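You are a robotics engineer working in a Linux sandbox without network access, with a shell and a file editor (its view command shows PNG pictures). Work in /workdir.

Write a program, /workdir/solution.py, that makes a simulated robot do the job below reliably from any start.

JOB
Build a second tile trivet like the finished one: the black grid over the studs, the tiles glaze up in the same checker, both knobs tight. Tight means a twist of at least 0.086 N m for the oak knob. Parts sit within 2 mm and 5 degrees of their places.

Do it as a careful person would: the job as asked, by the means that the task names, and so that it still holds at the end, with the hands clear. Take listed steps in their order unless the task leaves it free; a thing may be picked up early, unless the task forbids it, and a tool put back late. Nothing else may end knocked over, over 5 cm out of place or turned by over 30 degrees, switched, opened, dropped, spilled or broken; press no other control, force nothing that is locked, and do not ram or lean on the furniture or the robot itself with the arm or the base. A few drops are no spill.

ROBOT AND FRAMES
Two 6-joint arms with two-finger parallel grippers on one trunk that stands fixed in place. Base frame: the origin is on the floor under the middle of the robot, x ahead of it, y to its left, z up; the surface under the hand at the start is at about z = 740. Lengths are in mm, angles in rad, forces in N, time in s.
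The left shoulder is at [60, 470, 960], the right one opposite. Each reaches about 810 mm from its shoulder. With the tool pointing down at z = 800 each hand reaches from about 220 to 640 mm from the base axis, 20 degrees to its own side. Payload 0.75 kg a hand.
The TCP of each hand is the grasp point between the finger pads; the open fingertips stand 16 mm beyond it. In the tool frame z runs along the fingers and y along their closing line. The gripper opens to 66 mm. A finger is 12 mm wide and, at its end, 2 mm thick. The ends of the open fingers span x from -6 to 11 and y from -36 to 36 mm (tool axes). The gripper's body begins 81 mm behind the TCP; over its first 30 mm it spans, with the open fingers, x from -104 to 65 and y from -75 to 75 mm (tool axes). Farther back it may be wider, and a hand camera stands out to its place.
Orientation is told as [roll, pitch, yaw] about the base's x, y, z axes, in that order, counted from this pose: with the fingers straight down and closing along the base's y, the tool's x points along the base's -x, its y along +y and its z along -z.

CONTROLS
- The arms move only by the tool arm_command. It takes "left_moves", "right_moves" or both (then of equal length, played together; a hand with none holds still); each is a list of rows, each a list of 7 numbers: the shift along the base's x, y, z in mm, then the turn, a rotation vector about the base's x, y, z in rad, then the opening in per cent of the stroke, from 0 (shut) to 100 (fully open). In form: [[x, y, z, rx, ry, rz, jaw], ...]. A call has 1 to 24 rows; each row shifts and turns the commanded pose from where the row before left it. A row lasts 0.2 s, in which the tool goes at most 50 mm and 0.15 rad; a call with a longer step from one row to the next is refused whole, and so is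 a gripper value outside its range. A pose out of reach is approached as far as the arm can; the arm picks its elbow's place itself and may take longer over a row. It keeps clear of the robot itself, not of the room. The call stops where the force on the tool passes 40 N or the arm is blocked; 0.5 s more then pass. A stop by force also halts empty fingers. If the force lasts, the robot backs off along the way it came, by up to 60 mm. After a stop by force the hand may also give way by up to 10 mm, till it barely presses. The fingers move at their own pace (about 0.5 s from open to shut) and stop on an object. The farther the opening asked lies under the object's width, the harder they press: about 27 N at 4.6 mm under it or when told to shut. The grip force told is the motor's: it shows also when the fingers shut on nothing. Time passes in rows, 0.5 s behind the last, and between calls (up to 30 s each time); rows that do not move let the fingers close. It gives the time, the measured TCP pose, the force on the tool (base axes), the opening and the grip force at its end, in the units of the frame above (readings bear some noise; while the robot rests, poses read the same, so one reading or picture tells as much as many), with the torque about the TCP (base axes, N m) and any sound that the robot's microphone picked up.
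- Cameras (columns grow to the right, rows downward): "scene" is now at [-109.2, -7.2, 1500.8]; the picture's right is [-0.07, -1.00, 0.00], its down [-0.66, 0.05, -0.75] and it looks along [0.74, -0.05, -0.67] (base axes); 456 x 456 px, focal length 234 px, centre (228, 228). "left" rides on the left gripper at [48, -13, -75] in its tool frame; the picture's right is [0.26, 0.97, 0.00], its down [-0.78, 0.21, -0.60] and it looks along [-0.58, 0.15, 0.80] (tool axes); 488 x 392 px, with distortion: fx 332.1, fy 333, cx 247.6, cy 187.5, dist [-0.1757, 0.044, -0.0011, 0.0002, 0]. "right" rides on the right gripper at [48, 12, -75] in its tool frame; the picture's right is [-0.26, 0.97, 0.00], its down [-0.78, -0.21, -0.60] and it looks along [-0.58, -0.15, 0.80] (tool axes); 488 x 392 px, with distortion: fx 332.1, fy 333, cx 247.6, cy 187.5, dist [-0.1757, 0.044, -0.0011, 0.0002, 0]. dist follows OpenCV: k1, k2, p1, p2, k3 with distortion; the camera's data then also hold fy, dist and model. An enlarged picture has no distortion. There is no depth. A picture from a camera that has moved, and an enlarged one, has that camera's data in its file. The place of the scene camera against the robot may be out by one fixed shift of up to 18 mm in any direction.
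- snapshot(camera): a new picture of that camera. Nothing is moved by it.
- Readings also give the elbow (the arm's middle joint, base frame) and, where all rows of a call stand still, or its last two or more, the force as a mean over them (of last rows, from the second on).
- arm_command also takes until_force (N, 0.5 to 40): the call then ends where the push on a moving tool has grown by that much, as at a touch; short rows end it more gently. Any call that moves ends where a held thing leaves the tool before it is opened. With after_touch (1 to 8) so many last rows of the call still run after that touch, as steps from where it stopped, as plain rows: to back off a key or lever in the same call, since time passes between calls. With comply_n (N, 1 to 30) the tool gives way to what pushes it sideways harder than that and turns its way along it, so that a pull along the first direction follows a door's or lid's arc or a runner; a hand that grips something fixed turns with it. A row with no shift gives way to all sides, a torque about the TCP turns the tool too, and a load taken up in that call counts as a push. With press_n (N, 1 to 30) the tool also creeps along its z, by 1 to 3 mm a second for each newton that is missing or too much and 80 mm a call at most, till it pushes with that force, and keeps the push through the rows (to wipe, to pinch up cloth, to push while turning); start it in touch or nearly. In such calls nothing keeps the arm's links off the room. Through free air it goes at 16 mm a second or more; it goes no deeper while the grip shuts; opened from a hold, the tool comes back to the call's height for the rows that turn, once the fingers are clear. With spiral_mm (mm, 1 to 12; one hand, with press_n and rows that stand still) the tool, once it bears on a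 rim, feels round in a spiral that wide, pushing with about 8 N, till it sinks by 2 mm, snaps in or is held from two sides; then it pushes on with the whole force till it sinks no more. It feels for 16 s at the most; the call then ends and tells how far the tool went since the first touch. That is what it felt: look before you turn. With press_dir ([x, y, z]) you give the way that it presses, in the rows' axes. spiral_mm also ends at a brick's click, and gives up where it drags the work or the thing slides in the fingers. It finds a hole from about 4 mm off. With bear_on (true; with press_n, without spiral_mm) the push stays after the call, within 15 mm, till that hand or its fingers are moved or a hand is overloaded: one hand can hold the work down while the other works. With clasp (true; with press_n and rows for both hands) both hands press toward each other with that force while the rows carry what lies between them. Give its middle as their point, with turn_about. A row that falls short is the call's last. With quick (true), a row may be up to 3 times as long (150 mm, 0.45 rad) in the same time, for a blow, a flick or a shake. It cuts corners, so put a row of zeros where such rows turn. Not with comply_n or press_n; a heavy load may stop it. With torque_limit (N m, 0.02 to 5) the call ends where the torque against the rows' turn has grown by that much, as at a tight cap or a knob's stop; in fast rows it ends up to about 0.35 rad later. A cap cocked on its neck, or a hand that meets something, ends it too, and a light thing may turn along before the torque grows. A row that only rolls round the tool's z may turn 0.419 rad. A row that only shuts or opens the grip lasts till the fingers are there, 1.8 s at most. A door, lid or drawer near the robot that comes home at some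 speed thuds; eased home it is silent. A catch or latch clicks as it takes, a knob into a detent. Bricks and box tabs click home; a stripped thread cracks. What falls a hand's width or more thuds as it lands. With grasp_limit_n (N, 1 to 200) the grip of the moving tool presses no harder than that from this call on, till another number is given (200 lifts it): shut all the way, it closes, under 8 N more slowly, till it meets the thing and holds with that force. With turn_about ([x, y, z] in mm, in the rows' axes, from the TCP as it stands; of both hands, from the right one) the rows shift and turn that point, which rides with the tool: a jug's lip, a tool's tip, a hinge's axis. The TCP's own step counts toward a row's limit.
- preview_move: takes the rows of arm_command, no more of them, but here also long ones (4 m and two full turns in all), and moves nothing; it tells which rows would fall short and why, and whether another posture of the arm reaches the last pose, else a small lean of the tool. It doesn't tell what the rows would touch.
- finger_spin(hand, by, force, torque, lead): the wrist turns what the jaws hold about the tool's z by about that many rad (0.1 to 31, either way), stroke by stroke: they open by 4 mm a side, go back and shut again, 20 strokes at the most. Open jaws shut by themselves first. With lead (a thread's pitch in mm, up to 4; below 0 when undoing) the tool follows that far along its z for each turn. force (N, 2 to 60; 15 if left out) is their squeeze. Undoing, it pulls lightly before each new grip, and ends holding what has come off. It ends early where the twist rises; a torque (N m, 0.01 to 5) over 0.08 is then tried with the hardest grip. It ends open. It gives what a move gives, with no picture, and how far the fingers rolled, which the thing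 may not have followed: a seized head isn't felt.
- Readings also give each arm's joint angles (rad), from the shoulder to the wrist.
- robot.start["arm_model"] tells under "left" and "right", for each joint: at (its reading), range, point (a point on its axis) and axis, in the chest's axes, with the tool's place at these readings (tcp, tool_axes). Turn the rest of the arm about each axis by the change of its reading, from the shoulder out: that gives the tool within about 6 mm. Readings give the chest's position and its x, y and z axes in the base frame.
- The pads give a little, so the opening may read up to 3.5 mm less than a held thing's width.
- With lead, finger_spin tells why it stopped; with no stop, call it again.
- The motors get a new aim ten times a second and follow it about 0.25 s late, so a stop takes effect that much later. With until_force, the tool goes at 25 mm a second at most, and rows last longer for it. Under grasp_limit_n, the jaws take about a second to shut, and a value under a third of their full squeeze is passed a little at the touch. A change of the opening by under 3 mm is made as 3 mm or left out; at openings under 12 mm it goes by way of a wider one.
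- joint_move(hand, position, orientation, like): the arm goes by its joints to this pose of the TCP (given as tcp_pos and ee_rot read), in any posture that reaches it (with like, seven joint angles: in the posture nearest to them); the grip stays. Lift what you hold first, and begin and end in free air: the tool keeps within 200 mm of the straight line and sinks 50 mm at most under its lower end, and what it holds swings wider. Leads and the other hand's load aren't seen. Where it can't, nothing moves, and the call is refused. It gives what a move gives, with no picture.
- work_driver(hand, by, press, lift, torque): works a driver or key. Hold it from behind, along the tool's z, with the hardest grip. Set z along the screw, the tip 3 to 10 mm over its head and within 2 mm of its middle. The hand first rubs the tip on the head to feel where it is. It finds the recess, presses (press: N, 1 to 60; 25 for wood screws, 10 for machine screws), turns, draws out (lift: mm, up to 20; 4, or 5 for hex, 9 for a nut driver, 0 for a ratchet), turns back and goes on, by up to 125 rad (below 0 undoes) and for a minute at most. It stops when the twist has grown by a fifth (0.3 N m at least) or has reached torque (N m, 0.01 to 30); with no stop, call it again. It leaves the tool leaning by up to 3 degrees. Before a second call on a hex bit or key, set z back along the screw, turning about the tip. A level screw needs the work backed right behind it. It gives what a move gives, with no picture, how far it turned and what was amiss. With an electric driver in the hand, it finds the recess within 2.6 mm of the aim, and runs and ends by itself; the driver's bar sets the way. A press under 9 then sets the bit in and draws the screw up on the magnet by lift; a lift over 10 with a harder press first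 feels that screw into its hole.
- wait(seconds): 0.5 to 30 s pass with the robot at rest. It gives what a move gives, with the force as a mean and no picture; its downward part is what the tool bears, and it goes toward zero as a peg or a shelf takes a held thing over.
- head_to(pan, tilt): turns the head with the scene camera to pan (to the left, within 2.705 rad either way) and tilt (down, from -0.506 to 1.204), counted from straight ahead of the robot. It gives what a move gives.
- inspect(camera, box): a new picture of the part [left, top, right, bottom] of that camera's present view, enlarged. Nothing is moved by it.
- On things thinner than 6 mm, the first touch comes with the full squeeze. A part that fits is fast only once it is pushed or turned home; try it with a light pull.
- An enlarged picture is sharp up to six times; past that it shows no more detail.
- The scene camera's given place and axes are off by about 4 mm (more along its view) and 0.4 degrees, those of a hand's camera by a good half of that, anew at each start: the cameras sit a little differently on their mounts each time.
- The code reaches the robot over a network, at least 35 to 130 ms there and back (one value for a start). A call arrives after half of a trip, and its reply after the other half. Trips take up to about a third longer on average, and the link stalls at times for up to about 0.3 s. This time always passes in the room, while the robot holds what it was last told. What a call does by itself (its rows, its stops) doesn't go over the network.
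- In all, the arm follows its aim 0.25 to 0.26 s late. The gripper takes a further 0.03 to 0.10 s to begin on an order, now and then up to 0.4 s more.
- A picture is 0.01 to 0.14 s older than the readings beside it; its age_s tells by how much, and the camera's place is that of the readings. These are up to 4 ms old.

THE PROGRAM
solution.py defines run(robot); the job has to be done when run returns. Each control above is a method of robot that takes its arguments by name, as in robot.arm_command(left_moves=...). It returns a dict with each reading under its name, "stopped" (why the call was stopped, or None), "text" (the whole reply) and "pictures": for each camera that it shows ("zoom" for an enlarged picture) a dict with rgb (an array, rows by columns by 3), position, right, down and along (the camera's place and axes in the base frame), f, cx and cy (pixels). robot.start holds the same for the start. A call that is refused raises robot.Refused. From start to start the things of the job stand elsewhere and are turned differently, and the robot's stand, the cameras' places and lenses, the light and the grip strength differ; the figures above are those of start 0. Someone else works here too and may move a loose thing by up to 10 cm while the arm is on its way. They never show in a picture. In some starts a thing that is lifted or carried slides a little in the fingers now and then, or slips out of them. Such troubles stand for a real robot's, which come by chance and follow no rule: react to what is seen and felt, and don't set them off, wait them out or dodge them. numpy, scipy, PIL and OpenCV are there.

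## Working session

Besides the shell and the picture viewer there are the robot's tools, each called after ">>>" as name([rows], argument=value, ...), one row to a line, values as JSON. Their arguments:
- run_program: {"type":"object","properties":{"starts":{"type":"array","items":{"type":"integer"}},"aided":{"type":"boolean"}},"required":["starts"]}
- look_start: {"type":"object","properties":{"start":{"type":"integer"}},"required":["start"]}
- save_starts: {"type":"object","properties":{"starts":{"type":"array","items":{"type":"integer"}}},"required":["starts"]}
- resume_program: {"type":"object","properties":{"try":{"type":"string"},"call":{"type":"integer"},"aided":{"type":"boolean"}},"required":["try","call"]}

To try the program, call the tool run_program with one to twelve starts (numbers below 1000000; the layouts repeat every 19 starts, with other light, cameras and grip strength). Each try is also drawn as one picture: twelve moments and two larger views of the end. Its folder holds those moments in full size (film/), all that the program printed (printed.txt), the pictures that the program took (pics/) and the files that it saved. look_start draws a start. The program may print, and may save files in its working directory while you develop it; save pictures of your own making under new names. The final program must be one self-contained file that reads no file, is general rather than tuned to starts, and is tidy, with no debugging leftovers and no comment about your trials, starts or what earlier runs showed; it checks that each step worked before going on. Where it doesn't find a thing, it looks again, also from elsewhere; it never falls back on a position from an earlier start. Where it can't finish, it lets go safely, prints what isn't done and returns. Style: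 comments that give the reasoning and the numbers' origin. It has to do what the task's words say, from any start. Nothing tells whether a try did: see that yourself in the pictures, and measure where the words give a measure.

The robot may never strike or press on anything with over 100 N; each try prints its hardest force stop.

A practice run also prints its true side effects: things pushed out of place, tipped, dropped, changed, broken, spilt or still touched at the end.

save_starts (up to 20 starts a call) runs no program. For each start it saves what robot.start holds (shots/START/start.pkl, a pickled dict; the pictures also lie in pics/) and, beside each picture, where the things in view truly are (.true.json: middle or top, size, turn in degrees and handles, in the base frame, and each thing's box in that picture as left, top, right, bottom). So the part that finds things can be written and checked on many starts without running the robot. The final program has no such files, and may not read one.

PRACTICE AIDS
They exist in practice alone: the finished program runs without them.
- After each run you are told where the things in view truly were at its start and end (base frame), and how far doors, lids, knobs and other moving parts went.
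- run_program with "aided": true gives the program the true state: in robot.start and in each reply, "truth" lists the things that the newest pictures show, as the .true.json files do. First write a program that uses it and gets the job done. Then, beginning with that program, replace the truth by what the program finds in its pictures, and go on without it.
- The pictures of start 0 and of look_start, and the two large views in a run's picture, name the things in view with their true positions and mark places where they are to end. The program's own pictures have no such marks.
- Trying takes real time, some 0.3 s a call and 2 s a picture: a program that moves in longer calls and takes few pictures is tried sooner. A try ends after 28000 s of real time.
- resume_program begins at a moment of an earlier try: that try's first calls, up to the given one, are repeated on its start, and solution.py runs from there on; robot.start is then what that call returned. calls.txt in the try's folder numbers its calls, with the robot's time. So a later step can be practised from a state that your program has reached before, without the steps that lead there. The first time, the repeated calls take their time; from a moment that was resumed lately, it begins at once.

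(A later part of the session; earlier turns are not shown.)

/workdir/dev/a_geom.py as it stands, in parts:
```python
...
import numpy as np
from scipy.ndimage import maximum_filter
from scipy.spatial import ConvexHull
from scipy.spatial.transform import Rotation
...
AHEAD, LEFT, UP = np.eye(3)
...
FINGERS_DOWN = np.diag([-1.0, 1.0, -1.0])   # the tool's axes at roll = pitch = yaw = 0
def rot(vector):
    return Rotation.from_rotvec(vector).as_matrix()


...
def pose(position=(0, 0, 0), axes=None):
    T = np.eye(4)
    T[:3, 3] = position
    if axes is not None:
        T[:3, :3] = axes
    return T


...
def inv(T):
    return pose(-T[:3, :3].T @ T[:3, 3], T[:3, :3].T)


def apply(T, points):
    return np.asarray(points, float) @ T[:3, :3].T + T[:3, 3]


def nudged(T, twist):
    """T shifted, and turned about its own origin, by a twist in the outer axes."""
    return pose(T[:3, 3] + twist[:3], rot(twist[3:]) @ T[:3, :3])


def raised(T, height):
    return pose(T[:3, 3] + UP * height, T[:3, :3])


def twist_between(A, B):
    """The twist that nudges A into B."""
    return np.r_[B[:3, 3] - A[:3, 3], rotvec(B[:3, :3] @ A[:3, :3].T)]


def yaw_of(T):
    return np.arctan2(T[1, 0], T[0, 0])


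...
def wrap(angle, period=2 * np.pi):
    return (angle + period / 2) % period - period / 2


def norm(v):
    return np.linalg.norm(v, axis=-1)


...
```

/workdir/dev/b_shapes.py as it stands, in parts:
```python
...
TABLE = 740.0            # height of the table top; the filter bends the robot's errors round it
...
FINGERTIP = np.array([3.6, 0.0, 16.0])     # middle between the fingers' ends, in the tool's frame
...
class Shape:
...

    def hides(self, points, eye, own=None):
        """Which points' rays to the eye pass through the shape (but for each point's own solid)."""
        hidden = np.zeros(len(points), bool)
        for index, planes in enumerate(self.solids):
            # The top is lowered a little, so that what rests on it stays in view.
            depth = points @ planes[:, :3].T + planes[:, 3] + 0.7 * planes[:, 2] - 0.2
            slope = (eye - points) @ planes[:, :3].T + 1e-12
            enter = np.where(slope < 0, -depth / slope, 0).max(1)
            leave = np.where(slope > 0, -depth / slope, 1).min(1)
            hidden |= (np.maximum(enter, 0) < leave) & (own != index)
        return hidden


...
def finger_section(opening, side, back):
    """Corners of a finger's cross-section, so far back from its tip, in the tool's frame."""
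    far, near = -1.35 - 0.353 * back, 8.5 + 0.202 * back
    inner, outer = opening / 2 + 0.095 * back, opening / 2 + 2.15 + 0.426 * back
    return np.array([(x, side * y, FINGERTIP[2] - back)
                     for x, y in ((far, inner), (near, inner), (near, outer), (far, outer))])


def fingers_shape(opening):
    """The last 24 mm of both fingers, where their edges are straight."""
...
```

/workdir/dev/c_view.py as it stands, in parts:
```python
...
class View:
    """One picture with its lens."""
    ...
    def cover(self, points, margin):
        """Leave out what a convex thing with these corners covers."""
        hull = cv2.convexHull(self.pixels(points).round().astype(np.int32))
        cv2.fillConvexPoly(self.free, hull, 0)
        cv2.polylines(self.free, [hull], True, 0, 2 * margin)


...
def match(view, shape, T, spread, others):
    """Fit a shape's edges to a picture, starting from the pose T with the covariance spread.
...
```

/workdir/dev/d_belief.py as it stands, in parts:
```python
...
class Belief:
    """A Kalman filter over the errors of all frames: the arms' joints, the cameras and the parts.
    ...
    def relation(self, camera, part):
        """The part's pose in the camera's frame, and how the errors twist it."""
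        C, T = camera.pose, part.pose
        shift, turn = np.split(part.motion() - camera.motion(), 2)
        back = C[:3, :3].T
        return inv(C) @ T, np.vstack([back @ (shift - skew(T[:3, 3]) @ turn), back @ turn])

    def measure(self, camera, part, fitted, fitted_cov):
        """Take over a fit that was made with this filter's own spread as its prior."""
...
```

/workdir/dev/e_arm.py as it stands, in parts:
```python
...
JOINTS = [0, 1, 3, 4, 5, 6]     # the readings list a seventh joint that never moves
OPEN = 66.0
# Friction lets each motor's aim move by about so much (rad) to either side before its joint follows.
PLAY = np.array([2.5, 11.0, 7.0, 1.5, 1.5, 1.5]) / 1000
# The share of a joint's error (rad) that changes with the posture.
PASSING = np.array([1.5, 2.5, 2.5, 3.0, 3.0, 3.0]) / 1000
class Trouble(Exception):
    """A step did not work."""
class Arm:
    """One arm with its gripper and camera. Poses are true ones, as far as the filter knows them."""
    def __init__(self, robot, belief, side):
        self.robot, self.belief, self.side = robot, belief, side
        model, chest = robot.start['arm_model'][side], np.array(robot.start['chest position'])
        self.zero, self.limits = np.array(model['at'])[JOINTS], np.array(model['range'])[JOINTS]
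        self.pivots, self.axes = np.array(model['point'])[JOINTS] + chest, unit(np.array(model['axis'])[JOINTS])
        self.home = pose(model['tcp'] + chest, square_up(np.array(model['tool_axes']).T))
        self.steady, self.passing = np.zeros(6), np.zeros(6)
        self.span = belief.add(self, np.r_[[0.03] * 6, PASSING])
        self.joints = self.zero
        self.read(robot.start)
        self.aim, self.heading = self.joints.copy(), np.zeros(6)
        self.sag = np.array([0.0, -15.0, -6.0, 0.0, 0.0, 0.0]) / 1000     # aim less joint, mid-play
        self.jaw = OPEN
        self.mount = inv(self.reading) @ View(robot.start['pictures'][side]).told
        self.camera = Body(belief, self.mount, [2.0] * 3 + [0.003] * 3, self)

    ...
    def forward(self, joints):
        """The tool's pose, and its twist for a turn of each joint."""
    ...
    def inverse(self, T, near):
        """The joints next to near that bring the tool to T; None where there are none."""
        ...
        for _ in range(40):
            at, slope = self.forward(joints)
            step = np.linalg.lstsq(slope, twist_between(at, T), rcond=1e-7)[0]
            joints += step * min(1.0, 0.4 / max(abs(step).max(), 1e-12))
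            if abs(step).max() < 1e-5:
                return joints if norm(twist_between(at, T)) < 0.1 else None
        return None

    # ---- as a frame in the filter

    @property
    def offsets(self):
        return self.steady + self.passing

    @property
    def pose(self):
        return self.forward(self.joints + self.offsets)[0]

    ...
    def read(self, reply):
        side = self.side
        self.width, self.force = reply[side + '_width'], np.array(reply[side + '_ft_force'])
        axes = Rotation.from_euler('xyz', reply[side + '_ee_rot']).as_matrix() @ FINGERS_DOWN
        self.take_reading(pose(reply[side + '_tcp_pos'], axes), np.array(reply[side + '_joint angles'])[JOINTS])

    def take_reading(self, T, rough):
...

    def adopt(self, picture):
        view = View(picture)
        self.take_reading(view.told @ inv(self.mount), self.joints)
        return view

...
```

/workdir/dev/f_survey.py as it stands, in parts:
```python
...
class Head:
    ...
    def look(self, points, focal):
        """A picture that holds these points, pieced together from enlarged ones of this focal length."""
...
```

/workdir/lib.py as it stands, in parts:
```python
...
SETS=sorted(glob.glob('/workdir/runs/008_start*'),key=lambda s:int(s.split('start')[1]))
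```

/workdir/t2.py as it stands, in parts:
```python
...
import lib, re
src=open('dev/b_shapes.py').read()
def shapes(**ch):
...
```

```bash
cd /workdir && cat lib.py t4.py t8.py && cat dev/e5.py | head -120 && ls shots runs v | head -120
```

```text
import glob,pickle,sys,time
for f in sorted(glob.glob('/workdir/dev/[a-f]_*.py')): exec(compile(open(f).read(),f,'exec'))
np.set_printoptions(suppress=True,linewidth=200,precision=2)
def canvas(view,sc=1): return cv2.resize(view.colour.clip(0,255).astype(np.uint8),None,fx=sc,fy=sc,interpolation=cv2.INTER_CUBIC)[...,::-1].copy()
def draw(im,view,shape,T,others=(),sc=1,col=(255,0,255)):
    o=Outline(view,shape,T,others)
    if not len(o.pixels): return
    fr=sample(view.free,o.pixels[:,None],cv2.INTER_NEAREST)[:,0]
    for u,f in zip((o.pixels+.5)*sc-.5,fr):
        if f: cv2.circle(im,(int(u[0]*16),int(u[1]*16)),12,col,-1,cv2.LINE_AA,4)
def tile_images(ims,cols):
    H=max(i.shape[0] for i in ims);W=max(i.shape[1] for i in ims)
    ims=[cv2.copyMakeBorder(i,0,H-i.shape[0],0,W-i.shape[1],0) for i in ims]
    while len(ims)%cols: ims.append(ims[0]*0)
    return np.vstack([np.hstack(ims[i:i+cols]) for i in range(0,len(ims),cols)])
SETS=sorted(glob.glob('/workdir/runs/008_start*'),key=lambda s:int(s.split('start')[1]))
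from lib import *
D=pickle.load(open('mosaics.pkl','rb')); ims=[]
for s,p,truth,C in D:
    t0=time.time(); B=Belief(); v=View(p); cam=Body(B,v.told,[10]*3+[.007]*3); S=Survey(v,cam)
    P=S.plinths(); G=S.grids(); pl=Body(B,P[0],lying(6,.05),None,PLINTH_SHAPE); pl.see(v,cam)
    pats=[[S.colour_at(pocket_pose(T,k),PLINTH_TOP+TILE_TOP) for k in POCKETS] for T in G]; gi=int(np.argmax([q.count(None) for q in pats]))
    gr=Body(B,raised(G[gi],RAILS),lying(6,.05),None,GRID_SHAPE); gr.see(v,cam); S=Survey(v,cam); G=S.grids()
    taken=[(g,45) for g in G if norm(g[:2,3]-gr.position[:2])>50]+[(pl.pose,10)]
    T=S.tiles(taken); K=S.knobs(taken); room=S.room(pl.pose,T)
    tr=[t for t in truth if t['name'].split()[-1] in('tile','knob')]; Ct=C@inv(cam.pose)
    def err(x,h):
        c=apply(Ct@x.pose,[0,0,h]); t=min(tr,key=lambda t:norm(c-t['centre'])); return x.support,norm(c-t['centre']),np.degrees(tilt_of(x.pose)),t['tilt']
    E=np.array([err(x,7) for x in T]+[err(x,16) for x in K]); ok=E[:,1]<15
    print(s[-7:],len(P),len(G),'edge',S.edge,'true',ok.sum(),f'minsup {E[ok,0].min():.2f} maxerr {E[ok,1].max():.0f}','tilts',[(round(e[2]),int(e[3])) for e in E[ok] if max(e[2:])>4],'false',E[~ok,0][:5],(~ok[len(T):]).sum(),f'{time.time()-t0:.1f}s')
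    ims.append(np.clip(128+room*3,0,255).astype(np.uint8)[::-2,::-2]//(1+(room[::-2,::-2]<0)).astype(np.uint8))
cv2.imwrite('v/a.png',tile_images(ims,4))
from lib import *
D=pickle.load(open('mosaics.pkl','rb')); ims=[]; TT=[];FF=[]
for s,p,truth,C in D:
    B=Belief(); v=View(p); cam=Body(B,C,[1]*3+[.001]*3); S=Survey(v,cam); P=S.plinths(); G=S.grids()
    T=S.tiles([(g,45) for g in G if g[0,3]>600]+[(P[0],10)]); tr=[t for t in truth if t['name'][-4:]=='tile']
    for x in T:
        if x.shape.tint: continue
        c=middle_of(x); d=min(norm(c-t['centre']) for t in tr)
        O=Outline(v,x.shape,inv(C)@x.pose,[]); st=sample(v.log,(O.pixels-1.5*O.normal)[:,None])[:,0]-sample(v.log,(O.pixels+1.5*O.normal)[:,None])[:,0]
        k=np.ones(7)/7; sm=np.stack([np.convolve(st[:,i],k,'same') for i in range(3)],1); q=np.percentile(difference(sm)[O.rim],25)
        (TT if d<15 else FF).append((x.support,q))
        if d>=15: im=canvas(v,2); draw(im,v,x.shape,inv(C)@x.pose,sc=2); u=np.clip((2*S.pixels(c)).astype(int),70,9999); ims.append(im[u[1]-70:u[1]+70,u[0]-70:u[0]+70])
print(np.array(sorted(TT)[:10]).T,np.sort(np.array(TT)[:,1])[:10]); print(np.array(sorted(FF)).T); cv2.imwrite('v/a.png',tile_images(ims,10))
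import pickle
JOINTS=[0,1,3,4,5,6]
class Arm:
    def __init__(s,robot,h):
        s.robot=robot; s.h=h; st=robot.start; m=st['arm_model'][h]; c=np.array(st['chest position'])
        s.at=np.array(m['at'])[JOINTS]; s.pt=np.array(m['point'])[JOINTS]+c; s.ax=unit(np.array(m['axis'])[JOINTS])
        s.home=pose(np.array(m['tcp'])+c,square_up(np.array(m['tool_axes']).T)); s.jaw=100
        s.read(st); s.u=s.q.copy()
        s.band=np.array([[0,-11,-4,0,0,0],[3,10,10,5,6,5]]).T/1000.
        s.cov=np.tile(np.diag([8.,3.])**2*1e-6,(6,1,1))
    def fk(s,q):
        T=np.eye(4);A=[];P=[]
        for a,p,d in zip(s.ax,s.pt,q-s.at):
            A.append(T[:3,:3]@a);P.append(apply(T,p)); r=rot(a*d); T=T@pose(p-r@p,r)
        T=T@s.home; A=np.array(A)
        return T,np.vstack([np.cross(A,T[:3,3]-P).T,A.T])
    def ik(s,T,q):
        q=np.array(q,float)
        for _ in range(40):
            A,J=s.fk(q); d=np.linalg.solve(J,twist_between(A,T)); q+=d*min(1,.3/max(abs(d).max(),1e-12))
            if abs(d).max()<1e-6: return q
        raise Exception('ik')
    def read(s,r):
        s.last=r; h=s.h
        s.T=pose(r[h+'_tcp_pos'],Rotation.from_euler('xyz',r[h+'_ee_rot']).as_matrix()@FINGERS_DOWN)
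        s.q=s.ik(s.T,np.array(r[h+'_joint angles'])[JOINTS])
    def jm(s,T):
        s.read(s.robot.joint_move(hand=s.h,position=T[:3,3].tolist(),orientation=Rotation.from_matrix(T[:3,:3]@FINGERS_DOWN).as_euler('xyz').tolist()))
        s.u=s.ik(T,s.q)
    def move(s,T,step=40,relax=False,hold=0):
        tw=twist_between(s.T,T); n=int(np.ceil(max(norm(tw[:3])/step,norm(tw[3:])/.11,1)))
        q=s.q; us=[]; sg=np.zeros(6)
        for k in range(1,n+1):
            qn=s.ik(nudged(s.T,tw*k/n),q); d=qn-q; sg=np.where(abs(d)>(0.0007 if n==1 else 0.0002),np.sign(d),sg)
            off=s.band[:,0]+sg*s.band[:,1]
            if k==1: us.append(q+off)
            us.append(qn+off); q=qn
        uend=us[-1]; us+=[uend]*hold
        if relax: us+=[uend]*2+[q+s.band[:,0]]
        Ts=[s.fk(u)[0] for u in [s.u]+us]; rows=[twist_between(a,b).tolist()+[s.jaw] for a,b in zip(Ts,Ts[1:])]
        q0=s.q
        for i in range(0,len(rows),24): r=s.robot.arm_command(**{s.h+'_moves':rows[i:i+24]})
        s.read(r); s.u=us[-1]
        far=min(1,norm(s.q-q0)/.5)
        for i in range(6):
            s.cov[i]+=np.diag([.3**2+far*5**2,.1**2+far*1.5**2])*1e-6
            if sg[i]:
                H=np.array([1,sg[i]]); K=s.cov[i]@H/(H@s.cov[i]@H+1e-6); s.band[i]+=K*(q[i]-s.q[i]); s.cov[i]-=np.outer(K,H@s.cov[i])
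        s.info=(sg,1000*(q-s.q))
        return twist_between(T,s.T)
def tool(p,yaw=0,tilt=0): return pose(p,rot(UP*yaw)@rot([0,-tilt,0])@FINGERS_DOWN)
def run(robot):
    np.set_printoptions(suppress=True,linewidth=200); rng=np.random.default_rng(1); log=[]
    A={h:Arm(robot,h) for h in('left','right')}
    A['right'].jm(tool([300,-450,1000])); a=A['left']; a.jm(tool([350,400,950]))
    for relax,hold in((False,0),(False,2),(True,0)):
      for P,yaw,tilt in(([400,300,820],0,0),([380,20,820],-1.57,.3)):
        E=[]
        e=a.move(tool(P,yaw,tilt)); print('long',e[:3].round(1),a.info)
        for i in range(7):
            T=tool(P+rng.uniform(-4,4,3),yaw+rng.uniform(-.02,.02),tilt); es=[]
            for k in range(3): e=a.move(T,relax=relax,hold=hold); es.append(np.r_[e[:3],np.degrees(norm(e[3:]))]); log.append(dict(tag='c',mode=(relax,hold),k=k,e=e,info=a.info,band=a.band.copy()))
            E.append(es)
        T0=a.T; a.read(robot.wait(seconds=2))
        print(relax,hold,P,'rms',np.sqrt((np.array(E)**2).mean(0)).round(2).tolist(),'creep',twist_between(T0,a.T)[:3].round(1),'band',(a.band.T*1000).round(1).tolist())
    def snap(h,tag,box=None):
        q=robot.snapshot(camera=h) if box is None else robot.inspect(camera=h,box=box)
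        log.append(dict(tag=tag,h=h,pic=list(q['pictures'].values())[0],T=A[h].T,w=A[h].last[h+'_width']))
    for h,y in(('left',1),('right',-1)):
        a=A[h]; T=tool([480,y*330,950],0,.5); a.move(T)
        for j in(100,60,20):
            a.jaw=j; a.move(T,hold=4); snap(h,'f')
        a.jaw=100
    a=A['right']; k=[t for t in robot.start['truth'] if 'knob' in t['name']]
    for t in k:
        X=np.array(t['centre']); T=tool(X+[0,0,75],0,.6); T[0,3]-=55; T[1,3]-=0
        if T[0,3]<300: continue
        a.move(raised(T,50)); a.move(T); snap('right','k')
        p=log[-1]['pic']; d=X-p['position']; u=p['cx']+332*(d@p['right'])/(d@p['along']); v=p['cy']+332*(d@p['down'])/(d@p['along'])
        u=np.clip(u,82,400);v=np.clip(v,66,320); snap('right','kz',[int(u-81),int(v-65),int(u+81),int(v+65)])
    pickle.dump(log,open('log.pkl','wb'))
runs:
002_start7
003_start18
004_start18
005_start18
006_start18
006_start37
007_start10
008_start0
008_start10
008_start14
008_start15
008_start17
008_start2
008_start3
008_start5
008_start56
008_start6
008_start7
008_start9
009_start15
010_start15

shots:
0
1
10
11
12
13
14
15
16
17
18
2
3
4
5
6
7
8
9

v:
a.png
all.png
b.png
d0
d15
d18
h.png
```

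View /workdir/start0/pics/000_scene.png

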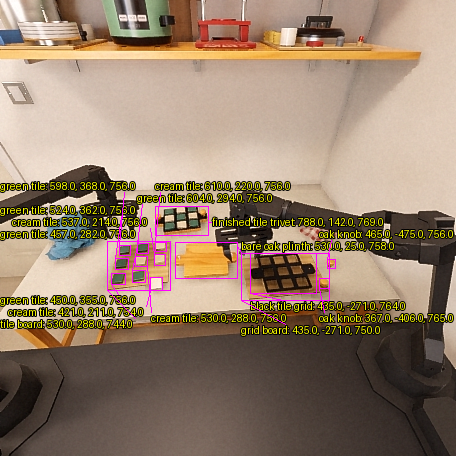

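```bash
cd /workdir && cat > x1.py <<'E'
from lib import *
import json
D=pickle.load(open('mosaics.pkl','rb'))
s,p,truth,C=D[3]; print(s,p['rgb'].shape)
cv2.imwrite('v/a.png',p['rgb'].clip(0,255).astype(np.uint8)[...,::-1])
print(truth[0])
for k in range(19):
    f=glob.glob(f'shots/{k}/pics/*scene*.true.json')[0]; t=json.load(open(f))
    t=t if isinstance(t,list) else t.get('things',t)
    g=lambda n:[x for x in t if n in x['name']]
    pl=g('plinth')[0]; gr=g('tile grid')[0]; tb=g('tile board')[0]; gb=g('grid board')[0]
    tl=np.array([x['centre'] for x in t if x['name'].endswith(' tile')])
    print(k,'pl',pl['centre'][:2],pl.get('turn'),'gr',gr['centre'][:2],gr.get('turn'),'tb',tb['centre'][:2],tb.get('turn'),'tiles',len(tl),tl[:,:2].min(0),tl[:,:2].max(0),'kn',[x['centre'] for x in g('knob')])
E
python x1.py
```

```text
/workdir/runs/008_start5 (500, 1048, 3)
{'name': 'bare oak plinth', 'centre': [428.0, 23.0, 758.0], 'size': [250.0, 172.0, 37.0], 'yaw': 162.0, 'tilt': 0, 'foot_top_z': [740.0, 777.0]}
0 pl [530.0, 25.0] None gr [435.0, -271.0] None tb [530.0, 288.0] None tiles 9 [421. 211.] [610. 368.] kn [[367.0, -406.0, 765.0], [465.0, -475.0, 756.0]]
1 pl [480.0, 20.0] None gr [476.0, -300.0] None tb [500.0, 305.0] None tiles 9 [426. 231.] [589. 379.] kn [[405.0, -433.0, 765.0], [340.0, -455.0, 756.0]]
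2 pl [494.0, -73.0] None gr [385.0, -376.0] None tb [454.0, 189.0] None tiles 9 [342. 105.] [557. 265.] kn [[314.0, -509.0, 765.0], [477.0, -572.0, 756.0]]
3 pl [432.0, -78.0] None gr [419.0, -399.0] None tb [440.0, 198.0] None tiles 9 [366. 124.] [514. 273.] kn [[352.0, -564.0, 756.0], [452.0, -570.0, 756.0]]
4 pl [473.0, -17.0] None gr [433.0, -329.0] None tb [466.0, 263.0] None tiles 9 [381. 186.] [543. 340.] kn [[361.0, -461.0, 765.0], [316.0, -521.0, 756.0]]
5 pl [428.0, 23.0] None gr [418.0, -280.0] None tb [445.0, 298.0] None tiles 9 [337. 222.] [569. 377.] kn [[296.0, -363.0, 756.0], [495.0, -450.0, 756.0]]
6 pl [427.0, 39.0] None gr [416.0, -273.0] None tb [450.0, 305.0] None tiles 9 [376. 231.] [574. 379.] kn [[295.0, -434.0, 756.0], [400.0, -465.0, 756.0]]
7 pl [457.0, 83.0] None gr [396.0, -237.0] None tb [445.0, 358.0] None tiles 9 [328. 275.] [544. 434.] kn [[329.0, -372.0, 765.0], [459.0, -403.0, 756.0]]
8 pl [446.0, 62.0] None gr [421.0, -251.0] None tb [476.0, 349.0] None tiles 9 [370. 263.] [561. 434.] kn [[296.0, -416.0, 756.0], [466.0, -414.0, 756.0]]
9 pl [484.0, 72.0] None gr [386.0, -225.0] None tb [455.0, 356.0] None tiles 9 [375. 282.] [592. 435.] kn [[316.0, -359.0, 765.0], [444.0, -422.0, 756.0]]
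10 pl [470.0, 74.0] None gr [416.0, -195.0] None tb [454.0, 355.0] None tiles 9 [329. 271.] [561. 436.] kn [[350.0, -330.0, 765.0], [333.0, -422.0, 756.0]]
11 pl [450.0, 78.0] None gr [408.0, -225.0] None tb [465.0, 361.0] None tiles 9 [384. 280.] [546. 442.] kn [[324.0, -351.0, 765.0], [473.0, -412.0, 756.0]]
12 pl [488.0, 83.0] None gr [446.0, -226.0] None tb [496.0, 357.0] None tiles 9 [415. 277.] [576. 437.] kn [[363.0, -352.0, 765.0], [407.0, -424.0, 756.0]]
13 pl [437.0, 59.0] None gr [415.0, -240.0] None tb [450.0, 355.0] None tiles 9 [376. 281.] [524. 429.] kn [[342.0, -372.0, 765.0], [359.0, -420.0, 756.0]]
14 pl [438.0, 15.0] None gr [415.0, -290.0] None tb [446.0, 311.0] None tiles 9 [362. 228.] [554. 395.] kn [[298.0, -409.0, 756.0], [441.0, -461.0, 756.0]]
15 pl [472.0, 25.0] None gr [483.0, -294.0] None tb [500.0, 255.0] None tiles 9 [426. 181.] [589. 329.] kn [[369.0, -524.0, 756.0], [526.0, -439.0, 765.0]]
16 pl [437.0, 62.0] None gr [419.0, -247.0] None tb [458.0, 344.0] None tiles 9 [357. 269.] [538. 420.] kn [[373.0, -391.0, 765.0], [497.0, -403.0, 756.0]]
17 pl [532.0, -66.0] None gr [429.0, -387.0] None tb [519.0, 197.0] None tiles 9 [427. 119.] [598. 276.] kn [[391.0, -572.0, 756.0], [454.0, -554.0, 756.0]]
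18 pl [393.0, 19.0] None gr [376.0, -298.0] None tb [400.0, 305.0] None tiles 9 [326. 231.] [474. 379.] kn [[278.0, -497.0, 756.0], [442.0, -433.0, 765.0]]
```

View /workdir/v/a.png

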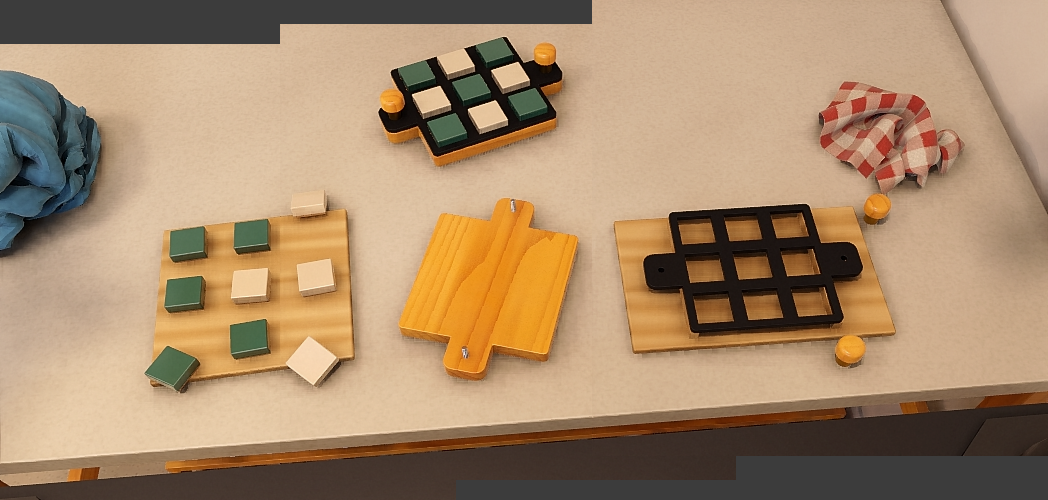

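```bash
cd /workdir && python - <<'E'
import json,glob
for k in range(19):
    f=glob.glob(f'shots/{k}/pics/*scene*.true.json')[0]; t=json.load(open(f))
    g=lambda n:[x for x in t if n in x['name']]
    print(k,[ (n[:6],g(n)[0]['yaw']) for n in ('plinth','tile grid','tile board','grid board','finished')],g('finished')[0]['centre'])
print(json.dumps(t[:3]))
E
ls runs/008_start5 runs/008_start5/pics | head -60
```

```text
runs/008_start5:
calls.txt
film
film.png
log.pkl
pics
printed.txt
solution.py

runs/008_start5/pics:
000_left.json
000_left.png
000_right.json
000_right.png
000_scene.json
000_scene.png
003_scene.json
003_scene.png
004_zoom.json
004_zoom.png
005_zoom.json
005_zoom.png
006_zoom.json
006_zoom.png
007_zoom.json
007_zoom.png
008_zoom.json
008_zoom.png
009_zoom.json
009_zoom.png
012_left.json
012_left.png
016_left.json
016_left.png
019_left.json
019_left.png
023_left.json
023_left.png
026_left.json
026_left.png
030_left.json
030_left.png
035_right.json
035_right.png
038_right.json
038_right.png
042_right.json
042_right.png
045_right.json
045_right.png
049_right.json
049_right.pngTraceback (most recent call last):
  File "<stdin>", line 5, in <module>
  File "<stdin>", line 4, in <lambda>
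TypeError: string indices must be integers, not 'str'
```

```bash
cd /workdir && python - <<'E'
import json,glob
for k in range(19):
    f=glob.glob(f'shots/{k}/pics/*scene*.true.json')[0]; t=json.load(open(f)); t=t if isinstance(t,list) else t['things']
    g=lambda n:[x for x in t if n in x['name']]
    print(k,[ (n[:6],g(n)[0]['yaw']) for n in ('plinth','tile grid','tile board','grid board','finished')],g('finished')[0]['centre'])
print(json.dumps(t[:2]))
import pickle
s=pickle.load(open('shots/0/start.pkl','rb')); print(s['arm_model']['left'])
E
cat runs/010_start15/calls.txt | head -20; cat runs/010_start15/printed.txt | cut -c1-260 | head -20
```

```text
0 [('plinth', -90.0), ('tile g', -88.0), ('tile b', -85.0), ('grid b', -88.0), ('finish', -84.0)] [788.0, 142.0, 769.0]
1 1.7 s joint_move
2 3.2 s joint_move
3 4.8 s joint_move
4 5.6 s arm_command
5 6.3 s arm_command
6 7.1 s arm_command
7 7.9 s arm_command
8 8.7 s arm_command
9 9.4 s arm_command
10 10.2 s arm_command
11 11.0 s arm_command
12 11.9 s arm_command
13 12.7 s arm_command
14 13.5 s arm_command
15 14.2 s arm_command
16 15.0 s arm_command
17 15.8 s arm_command
18 16.6 s arm_command
19 17.3 s arm_command
20 18.1 s arm_command
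joint 0 step 1.5 0.1 0.0 -0.5 0.6 0.7 0.8 0.9 2.7 8.4 8.3 8.3 7.1 7.3 7.2 4.7 3.6 2.2 1.7 -1.2 -2.0 -3.2 -4.8 -8.1 -9.8 -12.1 -13.8 -15.9 -15.8 -15.9 -15.9 -15.9 -15.1 -12.6 -10.1 -5.3 -5.5 | others span [24.3  7.3 11.1  7.1  9.8 13.6]
joint 1 step 4.0 7.3 7.9 15.2 15.4 16.8 28.7 29.7 29.2 38.4 38.4 38.6 38.4 38.2 37.8 38.2 37.6 36.1 35.7 28.2 27.9 16.0 15.6 14.8 7.2 6.8 -4.3 -5.5 -6.4 -6.9 -7.1 -7.3 -7.0 -8.1 -7.8 -5.4 2.4 | others span [ 1.8 46.7  6.8  9.  16.1  6. ]
joint 2 step 3.0 -9.1 -9.0 -9.8 -4.7 3.6 4.6 11.4 16.9 16.8 17.1 16.9 15.0 8.1 7.0 -2.4 -3.7 -4.1 -5.5 -11.4 -15.3 -19.8 -20.7 -23.8 -25.6 -28.0 -29.0 -33.4 -30.7 -35.0 -34.7 -30.1 -28.1 -23.0 -13.1 -16.3 -15.8 | others span [ 1.7  6.6 52.1  7.5 15.1  5.9]
joint 3 step 1.5 -1.6 3.6 2.5 2.5 3.7 3.7 4.3 4.2 9.6 8.5 8.5 8.5 8.6 8.6 2.9 3.0 3.0 3.4 3.4 3.1 -3.7 -3.7 -3.7 -3.7 -4.8 -11.3 -11.9 -11.9 -10.7 -10.7 -12.4 -9.5 -9.6 -9.6 1.2 -0.8 | others span [ 1.   2.2  5.4 22.   7.   8.3]
joint 4 step 1.5 2.4 2.4 -0.6 -1.0 10.0 10.5 10.0 9.6 9.2 8.7 12.2 12.0 12.0 12.2 11.8 3.1 2.9 2.9 2.9 3.1 3.3 -5.9 -7.7 -7.5 -7.5 -7.5 -6.9 -6.7 -6.3 -6.0 -6.0 -6.3 -6.3 -10.0 0.7 -2.3 | others span [ 1.1  3.1  6.4  5.7 22.3  6.2]
joint 5 step 1.5 -6.5 -6.5 -6.6 2.0 2.2 2.2 2.2 2.2 2.2 2.4 2.4 2.4 0.0 0.0 0.0 0.2 -1.3 -1.2 -1.2 -1.2 -1.2 -9.2 -9.2 -9.3 -9.3 -13.0 -13.0 -12.9 -12.8 -12.9 -12.9 -12.9 -8.1 -8.0 -6.0 -5.8 | others span [ 1.   1.   2.7  4.1  2.  15.3]
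jump 0 [  0.5   0.7  -7.5  -4.5   7.8   3.  -12.5  -5.7  13.9   0.4 -22.2  -5.1]
jump 3 [  2.    1.8  -9.9   0.8   9.4   9.4  -3.3  -3.2  18.3   7.3 -23.2   1.5]
jump 4 [ 13.6   0.7   1.3  -1.9   6.3   6.3  -4.2  -5.4  16.2   7.3 -13.4  -8.6]
jump 5 [  4.5  -1.1  -5.1  -9.7   3.9   0.4 -17.6 -16.8   4.7  -1.4 -23.8 -11.6]
jump 1 [[ -3.4  -3.8  -3.   -3.   -3.2  -3.3  -2.9  -2.9]
 [ 31.8  30.9  -0.8  -0.8  35.6  30.5  -8.8   1.1]
 [-13.1 -11.9 -11.2 -12.4  -8.4  -9.3 -10.3 -10.4]
 [  3.7   1.8   1.6   1.5   0.9   1.4   0.6   0.6]
 [  1.2   2.4  -0.3   0.8  -6.3  -1.2   1.   -0.2]
 [-11.6  -4.9  -3.   -2.9  -3.5  -5.4  -2.8  -4.6]]
jump 2 [[ -3.3  -3.2  -3.4  -2.9  -3.5  -3.1  -3.8  -3. ]
 [  4.1   4.9   5.8   5.5   4.4   3.9   6.8   5.5]
 [  7.4  -6.4 -32.6 -14.4  24.1  -0.5 -41.4 -16. ]
 [  1.8   1.5  -0.4  -1.2  -0.   -0.4   2.2  -0.2]Traceback (most recent call last):
  File "<stdin>", line 5, in <module>
IndexError: list index out of range
```

```bash
cd /workdir && python - <<'E'
import json,glob
for k in range(19):
    f=glob.glob(f'shots/{k}/pics/*scene*.true.json')[0]; t=json.load(open(f)); t=t if isinstance(t,list) else t['things']
    g=lambda n:[x for x in t if n in x['name']]+[dict(yaw=None,centre=None)]
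    print(k,[g(n)[0]['yaw'] for n in ('plinth','tile grid','tile board','grid board','finished')],g('finished')[0]['centre'])
print(json.dumps(t[:2]))
import pickle
s=pickle.load(open('shots/0/start.pkl','rb')); print(s['arm_model']['left'])
E
cat reach.py | head -50
```

```text
0 [-90.0, -88.0, -85.0, -88.0, -84.0] [788.0, 142.0, 769.0]
1 [-98.0, -89.0, -90.0, -89.0, None] None
2 [-89.0, -89.0, -88.0, -89.0, None] None
3 [135.0, -92.0, -90.0, -92.0, None] None
4 [-38.0, -90.0, -88.0, -90.0, None] None
5 [162.0, -90.0, -86.0, -90.0, None] None
6 [147.0, -94.0, -90.0, -94.0, None] None
7 [-173.0, -87.0, -88.0, -87.0, None] None
8 [9.0, -89.0, -81.0, -89.0, None] None
9 [-86.0, -89.0, -94.0, -89.0, None] None
10 [-2.0, -87.0, -96.0, -87.0, None] None
11 [-93.0, -95.0, -96.0, -95.0, None] None
12 [-13.0, -94.0, -95.0, -94.0, None] None
13 [166.0, -90.0, -90.0, -90.0, None] None
14 [11.0, -90.0, -99.0, -90.0, None] None
15 [0.0, -102.0, -90.0, -102.0, None] None
16 [-15.0, -79.0, -91.0, -79.0, None] None
17 [-86.0, -92.0, -94.0, -92.0, None] None
18 [-86.0, -93.0, -90.0, -93.0, None] None
[{"name": "bare oak plinth", "centre": [393.0, 19.0, 758.0], "size": [250.0, 172.0, 37.0], "yaw": -86.0, "tilt": 0, "foot_top_z": [740.0, 777.0], "box": [181, 188, 239, 227]}, {"name": "black tile grid", "centre": [376.0, -298.0, 764.0], "size": [250.0, 172.0, 6.0], "yaw": -93.0, "tilt": 0, "foot_top_z": [761.0, 767.0], "box": [253, 186, 312, 220]}]
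{'at': [0.46356, 0.25691, 0.0, 1.44827, 0.00192, 1.45264, 0.46042], 'range': [[-3.05433, 3.05433], [-1.81514, 1.22173], [0.0, 0.0], [0.03491, 3.10669], [-3.05433, 3.05433], [-1.8326, 2.19911], [-3.05433, 3.05433]], 'point': [[60.0, 470.0, -48.1], [60.0, 470.0, 0.0], [60.0, 470.0, 0.0], [179.7, 410.2, 275.0], [357.0, 321.6, 248.2], [445.6, 277.3, 234.8], [444.0, 277.8, 130.1]], 'axis': [[0.0, 0.0, -1.0], [0.4471, 0.8945, 0.0], [0.0, 0.0, 0.0], [0.4471, 0.8945, 0.0], [-0.8864, 0.443, 0.134], [0.4468, 0.8946, -0.0019], [0.0153, -0.0055, 0.9999]], 'slides': [False, False, False, False, False, False, False], 'tcp': [442.7, 278.4, 35.1], 'tool_axes': [[-0.9999, 0.002, 0.0145], [0.0021, 1.0, 0.0055], [-0.0145, 0.0055, -0.9999]]}
import json,numpy as np
for s in range(19):
    T={}
    for c in ('scene','left','right'):
      for x in json.load(open(f'shots/{s}/pics/000_{c}.true.json'))['things']:
        T[(x['name'],tuple(x.get('centre',[0])))]=x
    T=list(T.values())
    P=[x for x in T if 'plinth' in x['name']][0]
    c=np.array(P['centre'][:2]);a=np.radians(P['yaw']);u=np.array([np.cos(a),np.sin(a)]);v=np.array([-u[1],u[0]])
    L=np.array([60,470]);R=np.array([60,-470])
    d=lambda p,S:int(np.linalg.norm(p-S))
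    pk=[c+56*i*u+56*j*v for i in(-1,0,1) for j in(-1,0,1)]
    tl=[np.array(x['centre'][:2]) for x in T if x['name'] in('green tile','cream tile')]
    kn=[np.array(x['centre'][:2]) for x in T if 'knob' in x['name']]
    F=[x for x in T if 'finished' in x['name']]
    print(s,c,P['yaw'],'ctr L/R',d(c,L),d(c,R),'studs',[(d(c+k*108*u,L),d(c+k*108*u,R)) for k in(-1,1)],'pocketsL',min(d(p,L) for p in pk),max(d(p,L) for p in pk),'tiles',min(d(p,L) for p in tl),max(d(p,L) for p in tl),'knobs',[d(k,R) for k in kn],[ (f['centre'],f['yaw']) for f in F])
```

```bash
cd /workdir && cat t1.py | head -50; cat > x2.py <<'E'
from lib import *
import json
ims=[]
for s in SETS:
    log=pickle.load(open(s+'/log.pkl','rb'))
    print(s,len(log),log[0].keys() if s==SETS[0] else '',[l['tag'] for l in log] if s==SETS[0] else '')
E
python x2.py; ls runs/00[2-7]*/pics | grep -c zoom; ls runs/010_start15/pics runs/009_start15/pics | grep png | tr '\n' ' '
```

```text
from lib import *
class R: pass
def build(L,rng):
    r=R(); r.start=L[0].get('start',L[0].get('read',L[0])); B=Belief(); A={h:Arm(r,B,h) for h in('left','right')}
    return r,B,A
def things(truth,B,rng):
    T=[]
    for t in truth:
        n=t['name']; x,y,z=t['centre']; yaw=np.radians(t.get('yaw',0))
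        if n=='bare oak plinth': b=Body(B,flat_pose(x,y,TABLE,yaw),lying(3,.02),None,PLINTH_SHAPE)
        elif n=='black tile grid': b=Body(B,flat_pose(x,y,TABLE+RAILS,yaw),lying(3,.02,1),None,GRID_SHAPE)
        elif n in('green tile','cream tile'): b=Body(B,flat_pose(x,y,z-7,yaw),lying(3,.05,*((2,.3) if t['tilt']>2 else ())),None,TILE_SHAPES[n[:5]])
        elif n=='oak knob': b=Body(B,flat_pose(x,y,740 if z<760 else 749,0),lying(3,.01),None,KNOB_SHAPE)
        else: continue
        b.name=n; b.true=t; b.T0=b.local.copy(); T.append(b)
    return T
def replay(s,show=False):
    L=pickle.load(open(s+'/log.pkl','rb')); rng=np.random.default_rng(0); r,B,A=build(L,rng)
    truth=[e for e in L if e['tag']=='s'][0]['truth']; T=things(truth,B,rng); ims=[]; out=[]
    for h,a in A.items(): out.append(f"{h[0]}f{a.fit_fingers(View(r.start['pictures'][h])):.2f}")
    cam=None
    for e in L:
        if 'pic' not in e or e['tag']=='s': continue
        if e['cam']=='scene':
            v=View(e['pic'])
            if cam is None: cam=Body(B,v.told,[10]*3+[.006]*3)
            c=cam
            if e['tag']=='wide' and not hasattr(cam,'ok'):
                w=[View(q['pic']) for q in L if q['tag']=='plinth' and q['cam']=='scene'][0]; f=T[0].fit(w,c,T); B.measure(c,T[0],*f[:2]); cam.ok=1
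        else:
            a=A[e['cam']]; a.read(e['read']); v=a.cover_fingers(a.adopt(e['pic'])); c=a.camera
        im=canvas(v); im[v.free==0]//=2; o=[]
        order=sorted(T,key=lambda b:(b.shape not in(PLINTH_SHAPE,GRID_SHAPE),norm(b.position-c.position)))
        for b in order:
            P=inv(c.pose)@b.pose; u=v.pixels(P[:3,3])
            if not(0<u[0]<v.free.shape[1] and 0<u[1]<v.free.shape[0]) or (e['cam']!='scene' and P[2,3]>300): continue
            f,cov,sup=b.fit(v,c,T); d=twist_between(P,f)
            if sup>.5: B.measure(c,b,f,cov)
            draw(im,v,b.shape,f,[(q.shape,inv(c.pose)@q.pose) for q in T if q is not b],col=(255,0,255) if sup>.5 else (0,0,255))
            o.append(f"{b.name.split()[-1][0] if 'tile'!=b.name.split()[-1] else b.name[0].upper()}{sup:.2f}/{norm(d[:3]):.1f}")
        if show: print(e['cam'],e['tag'],' '.join(o))
        ims.append(im)
    E=np.array([np.r_[(b.position-b.T0[:3,3]),np.degrees(wrap(yaw_of(b.pose)-yaw_of(b.T0)))] for b in T])
    print(s[9:],out,'mean',E.mean(0),'std',E.std(0),'L',(A['left'].steady*1e3).round(),'R',(A['right'].steady*1e3).round())
    if show: cv2.imwrite('v/a.png',tile_images(ims,5)); print(E.T); print([round(np.degrees(tilt_of(b.pose))) for b in T])
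    return T,A,B,cam
if __name__=='__main__':
    t=time.time()
    if len(sys.argv)>1: replay('/workdir/runs/008_start'+sys.argv[1],True)
    else:
/workdir/runs/008_start0 44 dict_keys(['tag', 'start']) ['start', 'mv', 'mv', 's', 'wide', 'wide', 'wide', 'plinth', 'grid', 'tile board', 'mv', 'mv', 'plinth', 'mv', 'mv', 'plinth', 'mv', 'mv', 'tile', 'mv', 'mv', 'tile', 'mv', 'mv', 'tile', 'mv', 'mv', 'tile', 'mv', 'mv', 'mv', 'plinth', 'mv', 'mv', 'grid', 'mv', 'mv', 'grid', 'mv', 'mv', 'knob', 'mv', 'mv', 'knob']
/workdir/runs/008_start2 43  
/workdir/runs/008_start3 43  
/workdir/runs/008_start5 44  
/workdir/runs/008_start6 44  
/workdir/runs/008_start7 44  
/workdir/runs/008_start9 44  
/workdir/runs/008_start10 44  
/workdir/runs/008_start14 44  
/workdir/runs/008_start15 44  
/workdir/runs/008_start17 43  
/workdir/runs/008_start56 44  
34
000_left.png 000_right.png 000_scene.png 173_left.png 175_left.png 177_left.png 180_right.png 183_right.png 185_right.png 188_right.png 189_zoom.png 192_right.png 193_zoom.png 000_left.png 000_right.png 000_scene.png 
```

```bash
cd /workdir && python - <<'E'
import re
def sub(path,a,b):
    s=open(path).read(); assert s.count(a)==1,(path,a,s.count(a)); open(path,'w').write(s.replace(a,b))
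sub('dev/a_geom.py','from scipy.ndimage import maximum_filter\n','')
sub('dev/a_geom.py','''def yaw_of(T):''','''def spun(angle):
    return pose(axes=rot(UP * angle))


def bearing(v):
    return np.arctan2(v[1], v[0])


def yaw_of(T):''')
sub('dev/a_geom.py','return np.arctan2(T[1, 0], T[0, 0])','return bearing(T[:3, 0])')
sub('dev/b_shapes.py','''    def hides(self''','''    def gap(self, points):
        """About how far the nearest of these points lies outside the shape."""
        return min((points @ planes[:, :3].T + planes[:, 3]).max(1).min() for planes in self.solids)

    def hides(self''')
s=open('dev/e_arm.py').read()
s=s.replace('''OPEN = 66.0
''','''OPEN, WRIST = 66.0, 200.0       # the jaws' stroke; from the wrist's middle to the TCP
''')
s=s.replace('''        self.joints = self.zero
        self.read(robot.start)
''','''        self.joints = self.zero
        # The elbow is kept 0.4 rad short of straight, and the wrist bent, away from the singular postures.
        self.usable = self.limits + (0.1, -0.1)
        self.usable[2, 0], self.usable[4, 0] = 0.6, 0.25
        self.read(robot.start)
''')
s=s.replace('''    # ---- as a frame in the filter
''','''    def posture(self, T):
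        """The readings at which the tool truly stands at T, elbow up; None where it can't."""
        wrist = apply(T, -WRIST * UP) - self.pivots[1]
        if norm(wrist) > 600:
            return None
        seed = self.zero.copy()
        seed[0] += self.axes[0, 2] * wrap(bearing(wrist) - bearing(self.pivots[4] - self.pivots[1]))
        at, slope = self.forward(seed)
        seed[5] += slope[5, 5] * wrap(bearing(T[:3, 1]) - bearing(at[:3, 1]))
        joints = self.inverse(T, seed)
        if joints is None:
            return None
        joints = wrap(joints - self.offsets)
        return joints if self.margins(joints).min() > 0 else None

    def margins(self, joints):
        return np.minimum(joints - self.usable[:, 0], self.usable[:, 1] - joints)

    def strain(self, *poses):
        """How awkward the worst of these poses is: near 0 with room to spare, 1 at a limit."""
        worst = 0.0
        for T in poses:
            joints = self.posture(T)
            if joints is None:
                return np.inf
            worst = max(worst, np.exp(-self.margins(joints) / 0.15).sum())
        return worst

    # ---- as a frame in the filter
''')
s=s[:s.index('    def adopt(')]+'''    def look(self, calibrate=False):
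        """A new picture, less what the fingers cover. To calibrate, the fingers place the camera first."""
        view = View(self.robot.snapshot(camera=self.side)['pictures'][self.side])
        self.take_reading(view.told @ inv(self.mount), self.joints)
        if calibrate:
            T, slope = self.belief.relation(self.camera, self)
            fitted, cov, support = match(view, fingers_shape(self.width), T, slope @ self.belief.cov @ slope.T, [])
            if support > 0.6:
                self.belief.measure(self.camera, self, fitted, cov)
        for side in (-1, 1):
            finger = [finger_section(self.width, side, back) for back in (0, 15, 30, 45, 55, 62)]
            knuckle = [(x, side * (self.width / 2 + y), z) for x in (-25, 0, 27) for y in (4, 20, 45)
                       for z in (-30, -50)]
            for corners in (np.vstack(finger), knuckle):
                view.cover(apply(inv(self.camera.local), corners), 4)
        return view

    # ---- moving

    def send(self, twists, **options):
        """One call of the arm. Gives why it stopped, if it did."""
        rows = [[*map(float, twist), 100 * self.jaw / OPEN] for twist in twists]
        reply = self.robot.arm_command(**{self.side + '_moves': rows}, **options)
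        self.read(reply)
        if reply['stopped'] or options:       # then the robot has set the motors' aim by itself
            self.aim, self.heading = self.joints + self.sag, np.zeros(6)
        return reply['stopped']

    def follow(self, way):
        """Run through postures, a row each. The aim leads each joint by its play, whichever way it turns."""
        aims, last = [], self.joints
        for joints in way:
            turning = abs(joints - last) > (0.0015 if len(way) == 1 else 0.0003)
            self.heading = np.where(turning, np.sign(joints - last), self.heading)
            lead = self.sag + self.heading * PLAY
            if not aims:
                aims.append(np.where(turning, last + lead, self.aim))
            aims.append(np.where(turning, joints + lead, aims[-1]))
            last = np.where(turning, joints, last)
        poses = [self.forward(aim)[0] for aim in [self.aim] + aims]
        rows = [twist_between(a, b) for a, b in zip(poses, poses[1:])]
        self.aim = aims[-1]
        for first in range(0, len(rows), 24):
            stopped = self.send(rows[first:first + 24])
            if stopped:
                raise Trouble(f'the {self.side} arm stopped: {stopped}')

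    def way_through(self, poses, pace):
        """Postures along straight lines through these poses, so many mm (or 1/300 rad) a row."""
        way, start, joints = [], self.pose, self.joints + self.offsets
        for T in poses:
            twist = twist_between(start, T)
            count = int(max(norm(twist[:3]), 300 * norm(twist[3:])) / pace) + 1
            for k in range(count):
                joints = self.inverse(nudged(start, twist * (k + 1) / count), joints)
                if joints is None or self.margins(joints - self.offsets).min() < -0.25:
                    raise Trouble(f'the {self.side} arm does not reach')
                way.append(joints - self.offsets)
            start = T
        return way

    def push(self, poses, pace):
        """Go through poses that may lie inside things: the soft joints then press with 1.4 N a mm."""
        self.follow(self.way_through(poses, pace))

    def arrive(self, way):
        """Follow a way through free air, and learn from the miss how far the joints sag here."""
        moved = abs(way[-1] - self.joints) > 0.0015
        self.follow(way)
        self.sag = np.clip(self.sag + 0.6 * moved * (way[-1] - self.joints), -0.05, 0.05)

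    def move(self, T, pace=25.0):
        self.arrive(self.way_through([T], pace))

    def settle(self, T, within, lever=40.0, tries=6):
        """Move to T again and again, till points so far from the fingers are within so many mm."""
        for attempt in range(tries + 1):
            miss = twist_between(self.pose @ pose(FINGERTIP), T @ pose(FINGERTIP))
            if max(norm(miss[:2]) + lever * abs(miss[5]), abs(miss[2]) / 1.5) < within:
                return True
            if attempt < tries:
                self.move(T, 12.0)
        return False

    def travel(self, T, height):
        """Rise till the TCP is at this height, swing over by the joints, and end at T or right above it."""
        here, goal = self.pose, raised(T, max(0.0, height - T[2, 3]))
        start, end = raised(here, max(0.0, height - here[2, 3])), self.posture(goal)
        if end is None:
            raise Trouble(f'the {self.side} arm does not reach')
        way = self.way_through([start], 20.0)
        first = way[-1]
        sweep = self.forward(first)[1] @ (end - first)
        count = int(max(norm(sweep[:3]) / 22, norm(goal[:3, 3] - start[:3, 3]) / 22, abs(end - first).sum() / 0.11)) + 1
        for share in np.arange(1, count + 1) / count:
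            joints = first + share * (end - first) + self.offsets
            at = self.forward(joints)[0]
            level = self.inverse(raised(at, (1 - share) * start[2, 3] + share * goal[2, 3] - at[2, 3]), joints)
            way.append((joints if level is None else level) - self.offsets)
        self.arrive(way)

    def grip(self, opening):
        self.jaw = opening
        self.send([np.zeros(6)])

    def relax(self):
        """Take back whatever push the motors' aim still holds."""
        aim = self.joints + self.sag
        twist = twist_between(self.forward(self.aim)[0], self.forward(aim)[0])
        self.aim, self.heading = aim, np.zeros(6)
        self.send([twist / 2] * 2)

    def park(self):
        """Go up, and then to the arm's own side, out of the head camera's way."""
        spot = pose((300, np.sign(self.pivots[0, 1]) * 450, 1100), FINGERS_DOWN)
        if self.reading[2, 3] < TABLE + 150:
            self.send([np.r_[UP * 25, 0, 0, 0]] * int((TABLE + 175 - self.reading[2, 3]) / 25))
        if norm(self.reading[:3, 3] - spot[:3, 3]) > 30:
            like = np.zeros(7)
            like[JOINTS] = self.posture(spot)
            self.read(self.robot.joint_move(hand=self.side, position=spot[:3, 3].tolist(),
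                                            orientation=[0.0, 0.0, 0.0], like=like.tolist()))
            self.aim, self.heading, self.sag = self.inverse(spot, self.joints), np.zeros(6), SAG


'''
s=s.replace("        self.sag = np.array([0.0, -15.0, -6.0, 0.0, 0.0, 0.0]) / 1000     # aim less joint, mid-play\n","        self.sag = SAG\n")
s=s.replace("# The share of a joint's","# Mid-way through that play, the aim lies about so far from the joint, which the arm's weight pulls down.\nSAG = np.array([0.0, -15.0, -6.0, 0.0, 0.0, 0.0]) / 1000\n# The share of a joint's")
open('dev/e_arm.py','w').write(s)
E
cat > x3.py <<'E'
from lib import *
class R: pass
r=R(); r.start=pickle.load(open('shots/0/start.pkl','rb')); B=Belief()
for h in ('left','right'):
    a=Arm(r,B,h); t=time.time()
    for yaw in np.arange(-3,3.1,1):
        T=pose((400,np.sign(a.pivots[0,1])*100,780),rot(UP*yaw)@rot(LEFT*.4)@FINGERS_DOWN); print(h,yaw,a.posture(T),a.strain(T))
    print(time.time()-t)
E
python x3.py
```

```text
left -3.0 [ 0.97  0.67  1.6  -0.53  0.76 -1.66] 0.08559195069888118
left -2.0 [ 0.96  0.89  1.16 -0.35  1.32 -0.91] 0.24611751088836503
left -1.0 [ 0.85  1.07  0.79 -0.06  1.67 -0.14] 1.0586041291799908
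left 0.0 [0.72 0.97 1.   0.26 1.48 0.66] 0.4555366852299961
left 1.0 [0.67 0.74 1.46 0.49 0.96 1.38] 0.09108604047166115
left 2.0 [0.77 0.59 1.76 0.34 0.43 2.48] 0.36791452081289017
left 3.0 [ 0.94  0.63  1.69 -0.52  0.6  -1.95] 0.13603320953148962
0.015439987182617188
right -3.0 [ 0.94  0.63  1.69 -0.52  0.6  -1.95] 0.1357452114572664
right -2.0 [0.77 0.59 1.76 0.34 0.43 2.49] 0.3688210047888268
right -1.0 [0.67 0.74 1.46 0.49 0.96 1.38] 0.09121464442933191
right 0.0 [0.72 0.97 0.99 0.26 1.49 0.66] 0.4594963525783526
right 1.0 [ 0.85  1.08  0.79 -0.06  1.68 -0.14] 1.0821866397539284
right 2.0 [ 0.96  0.89  1.15 -0.35  1.32 -0.91] 0.24956043684524548
right 3.0 [ 0.97  0.67  1.6  -0.53  0.76 -1.66] 0.08574943867734493
0.014735221862792969
```

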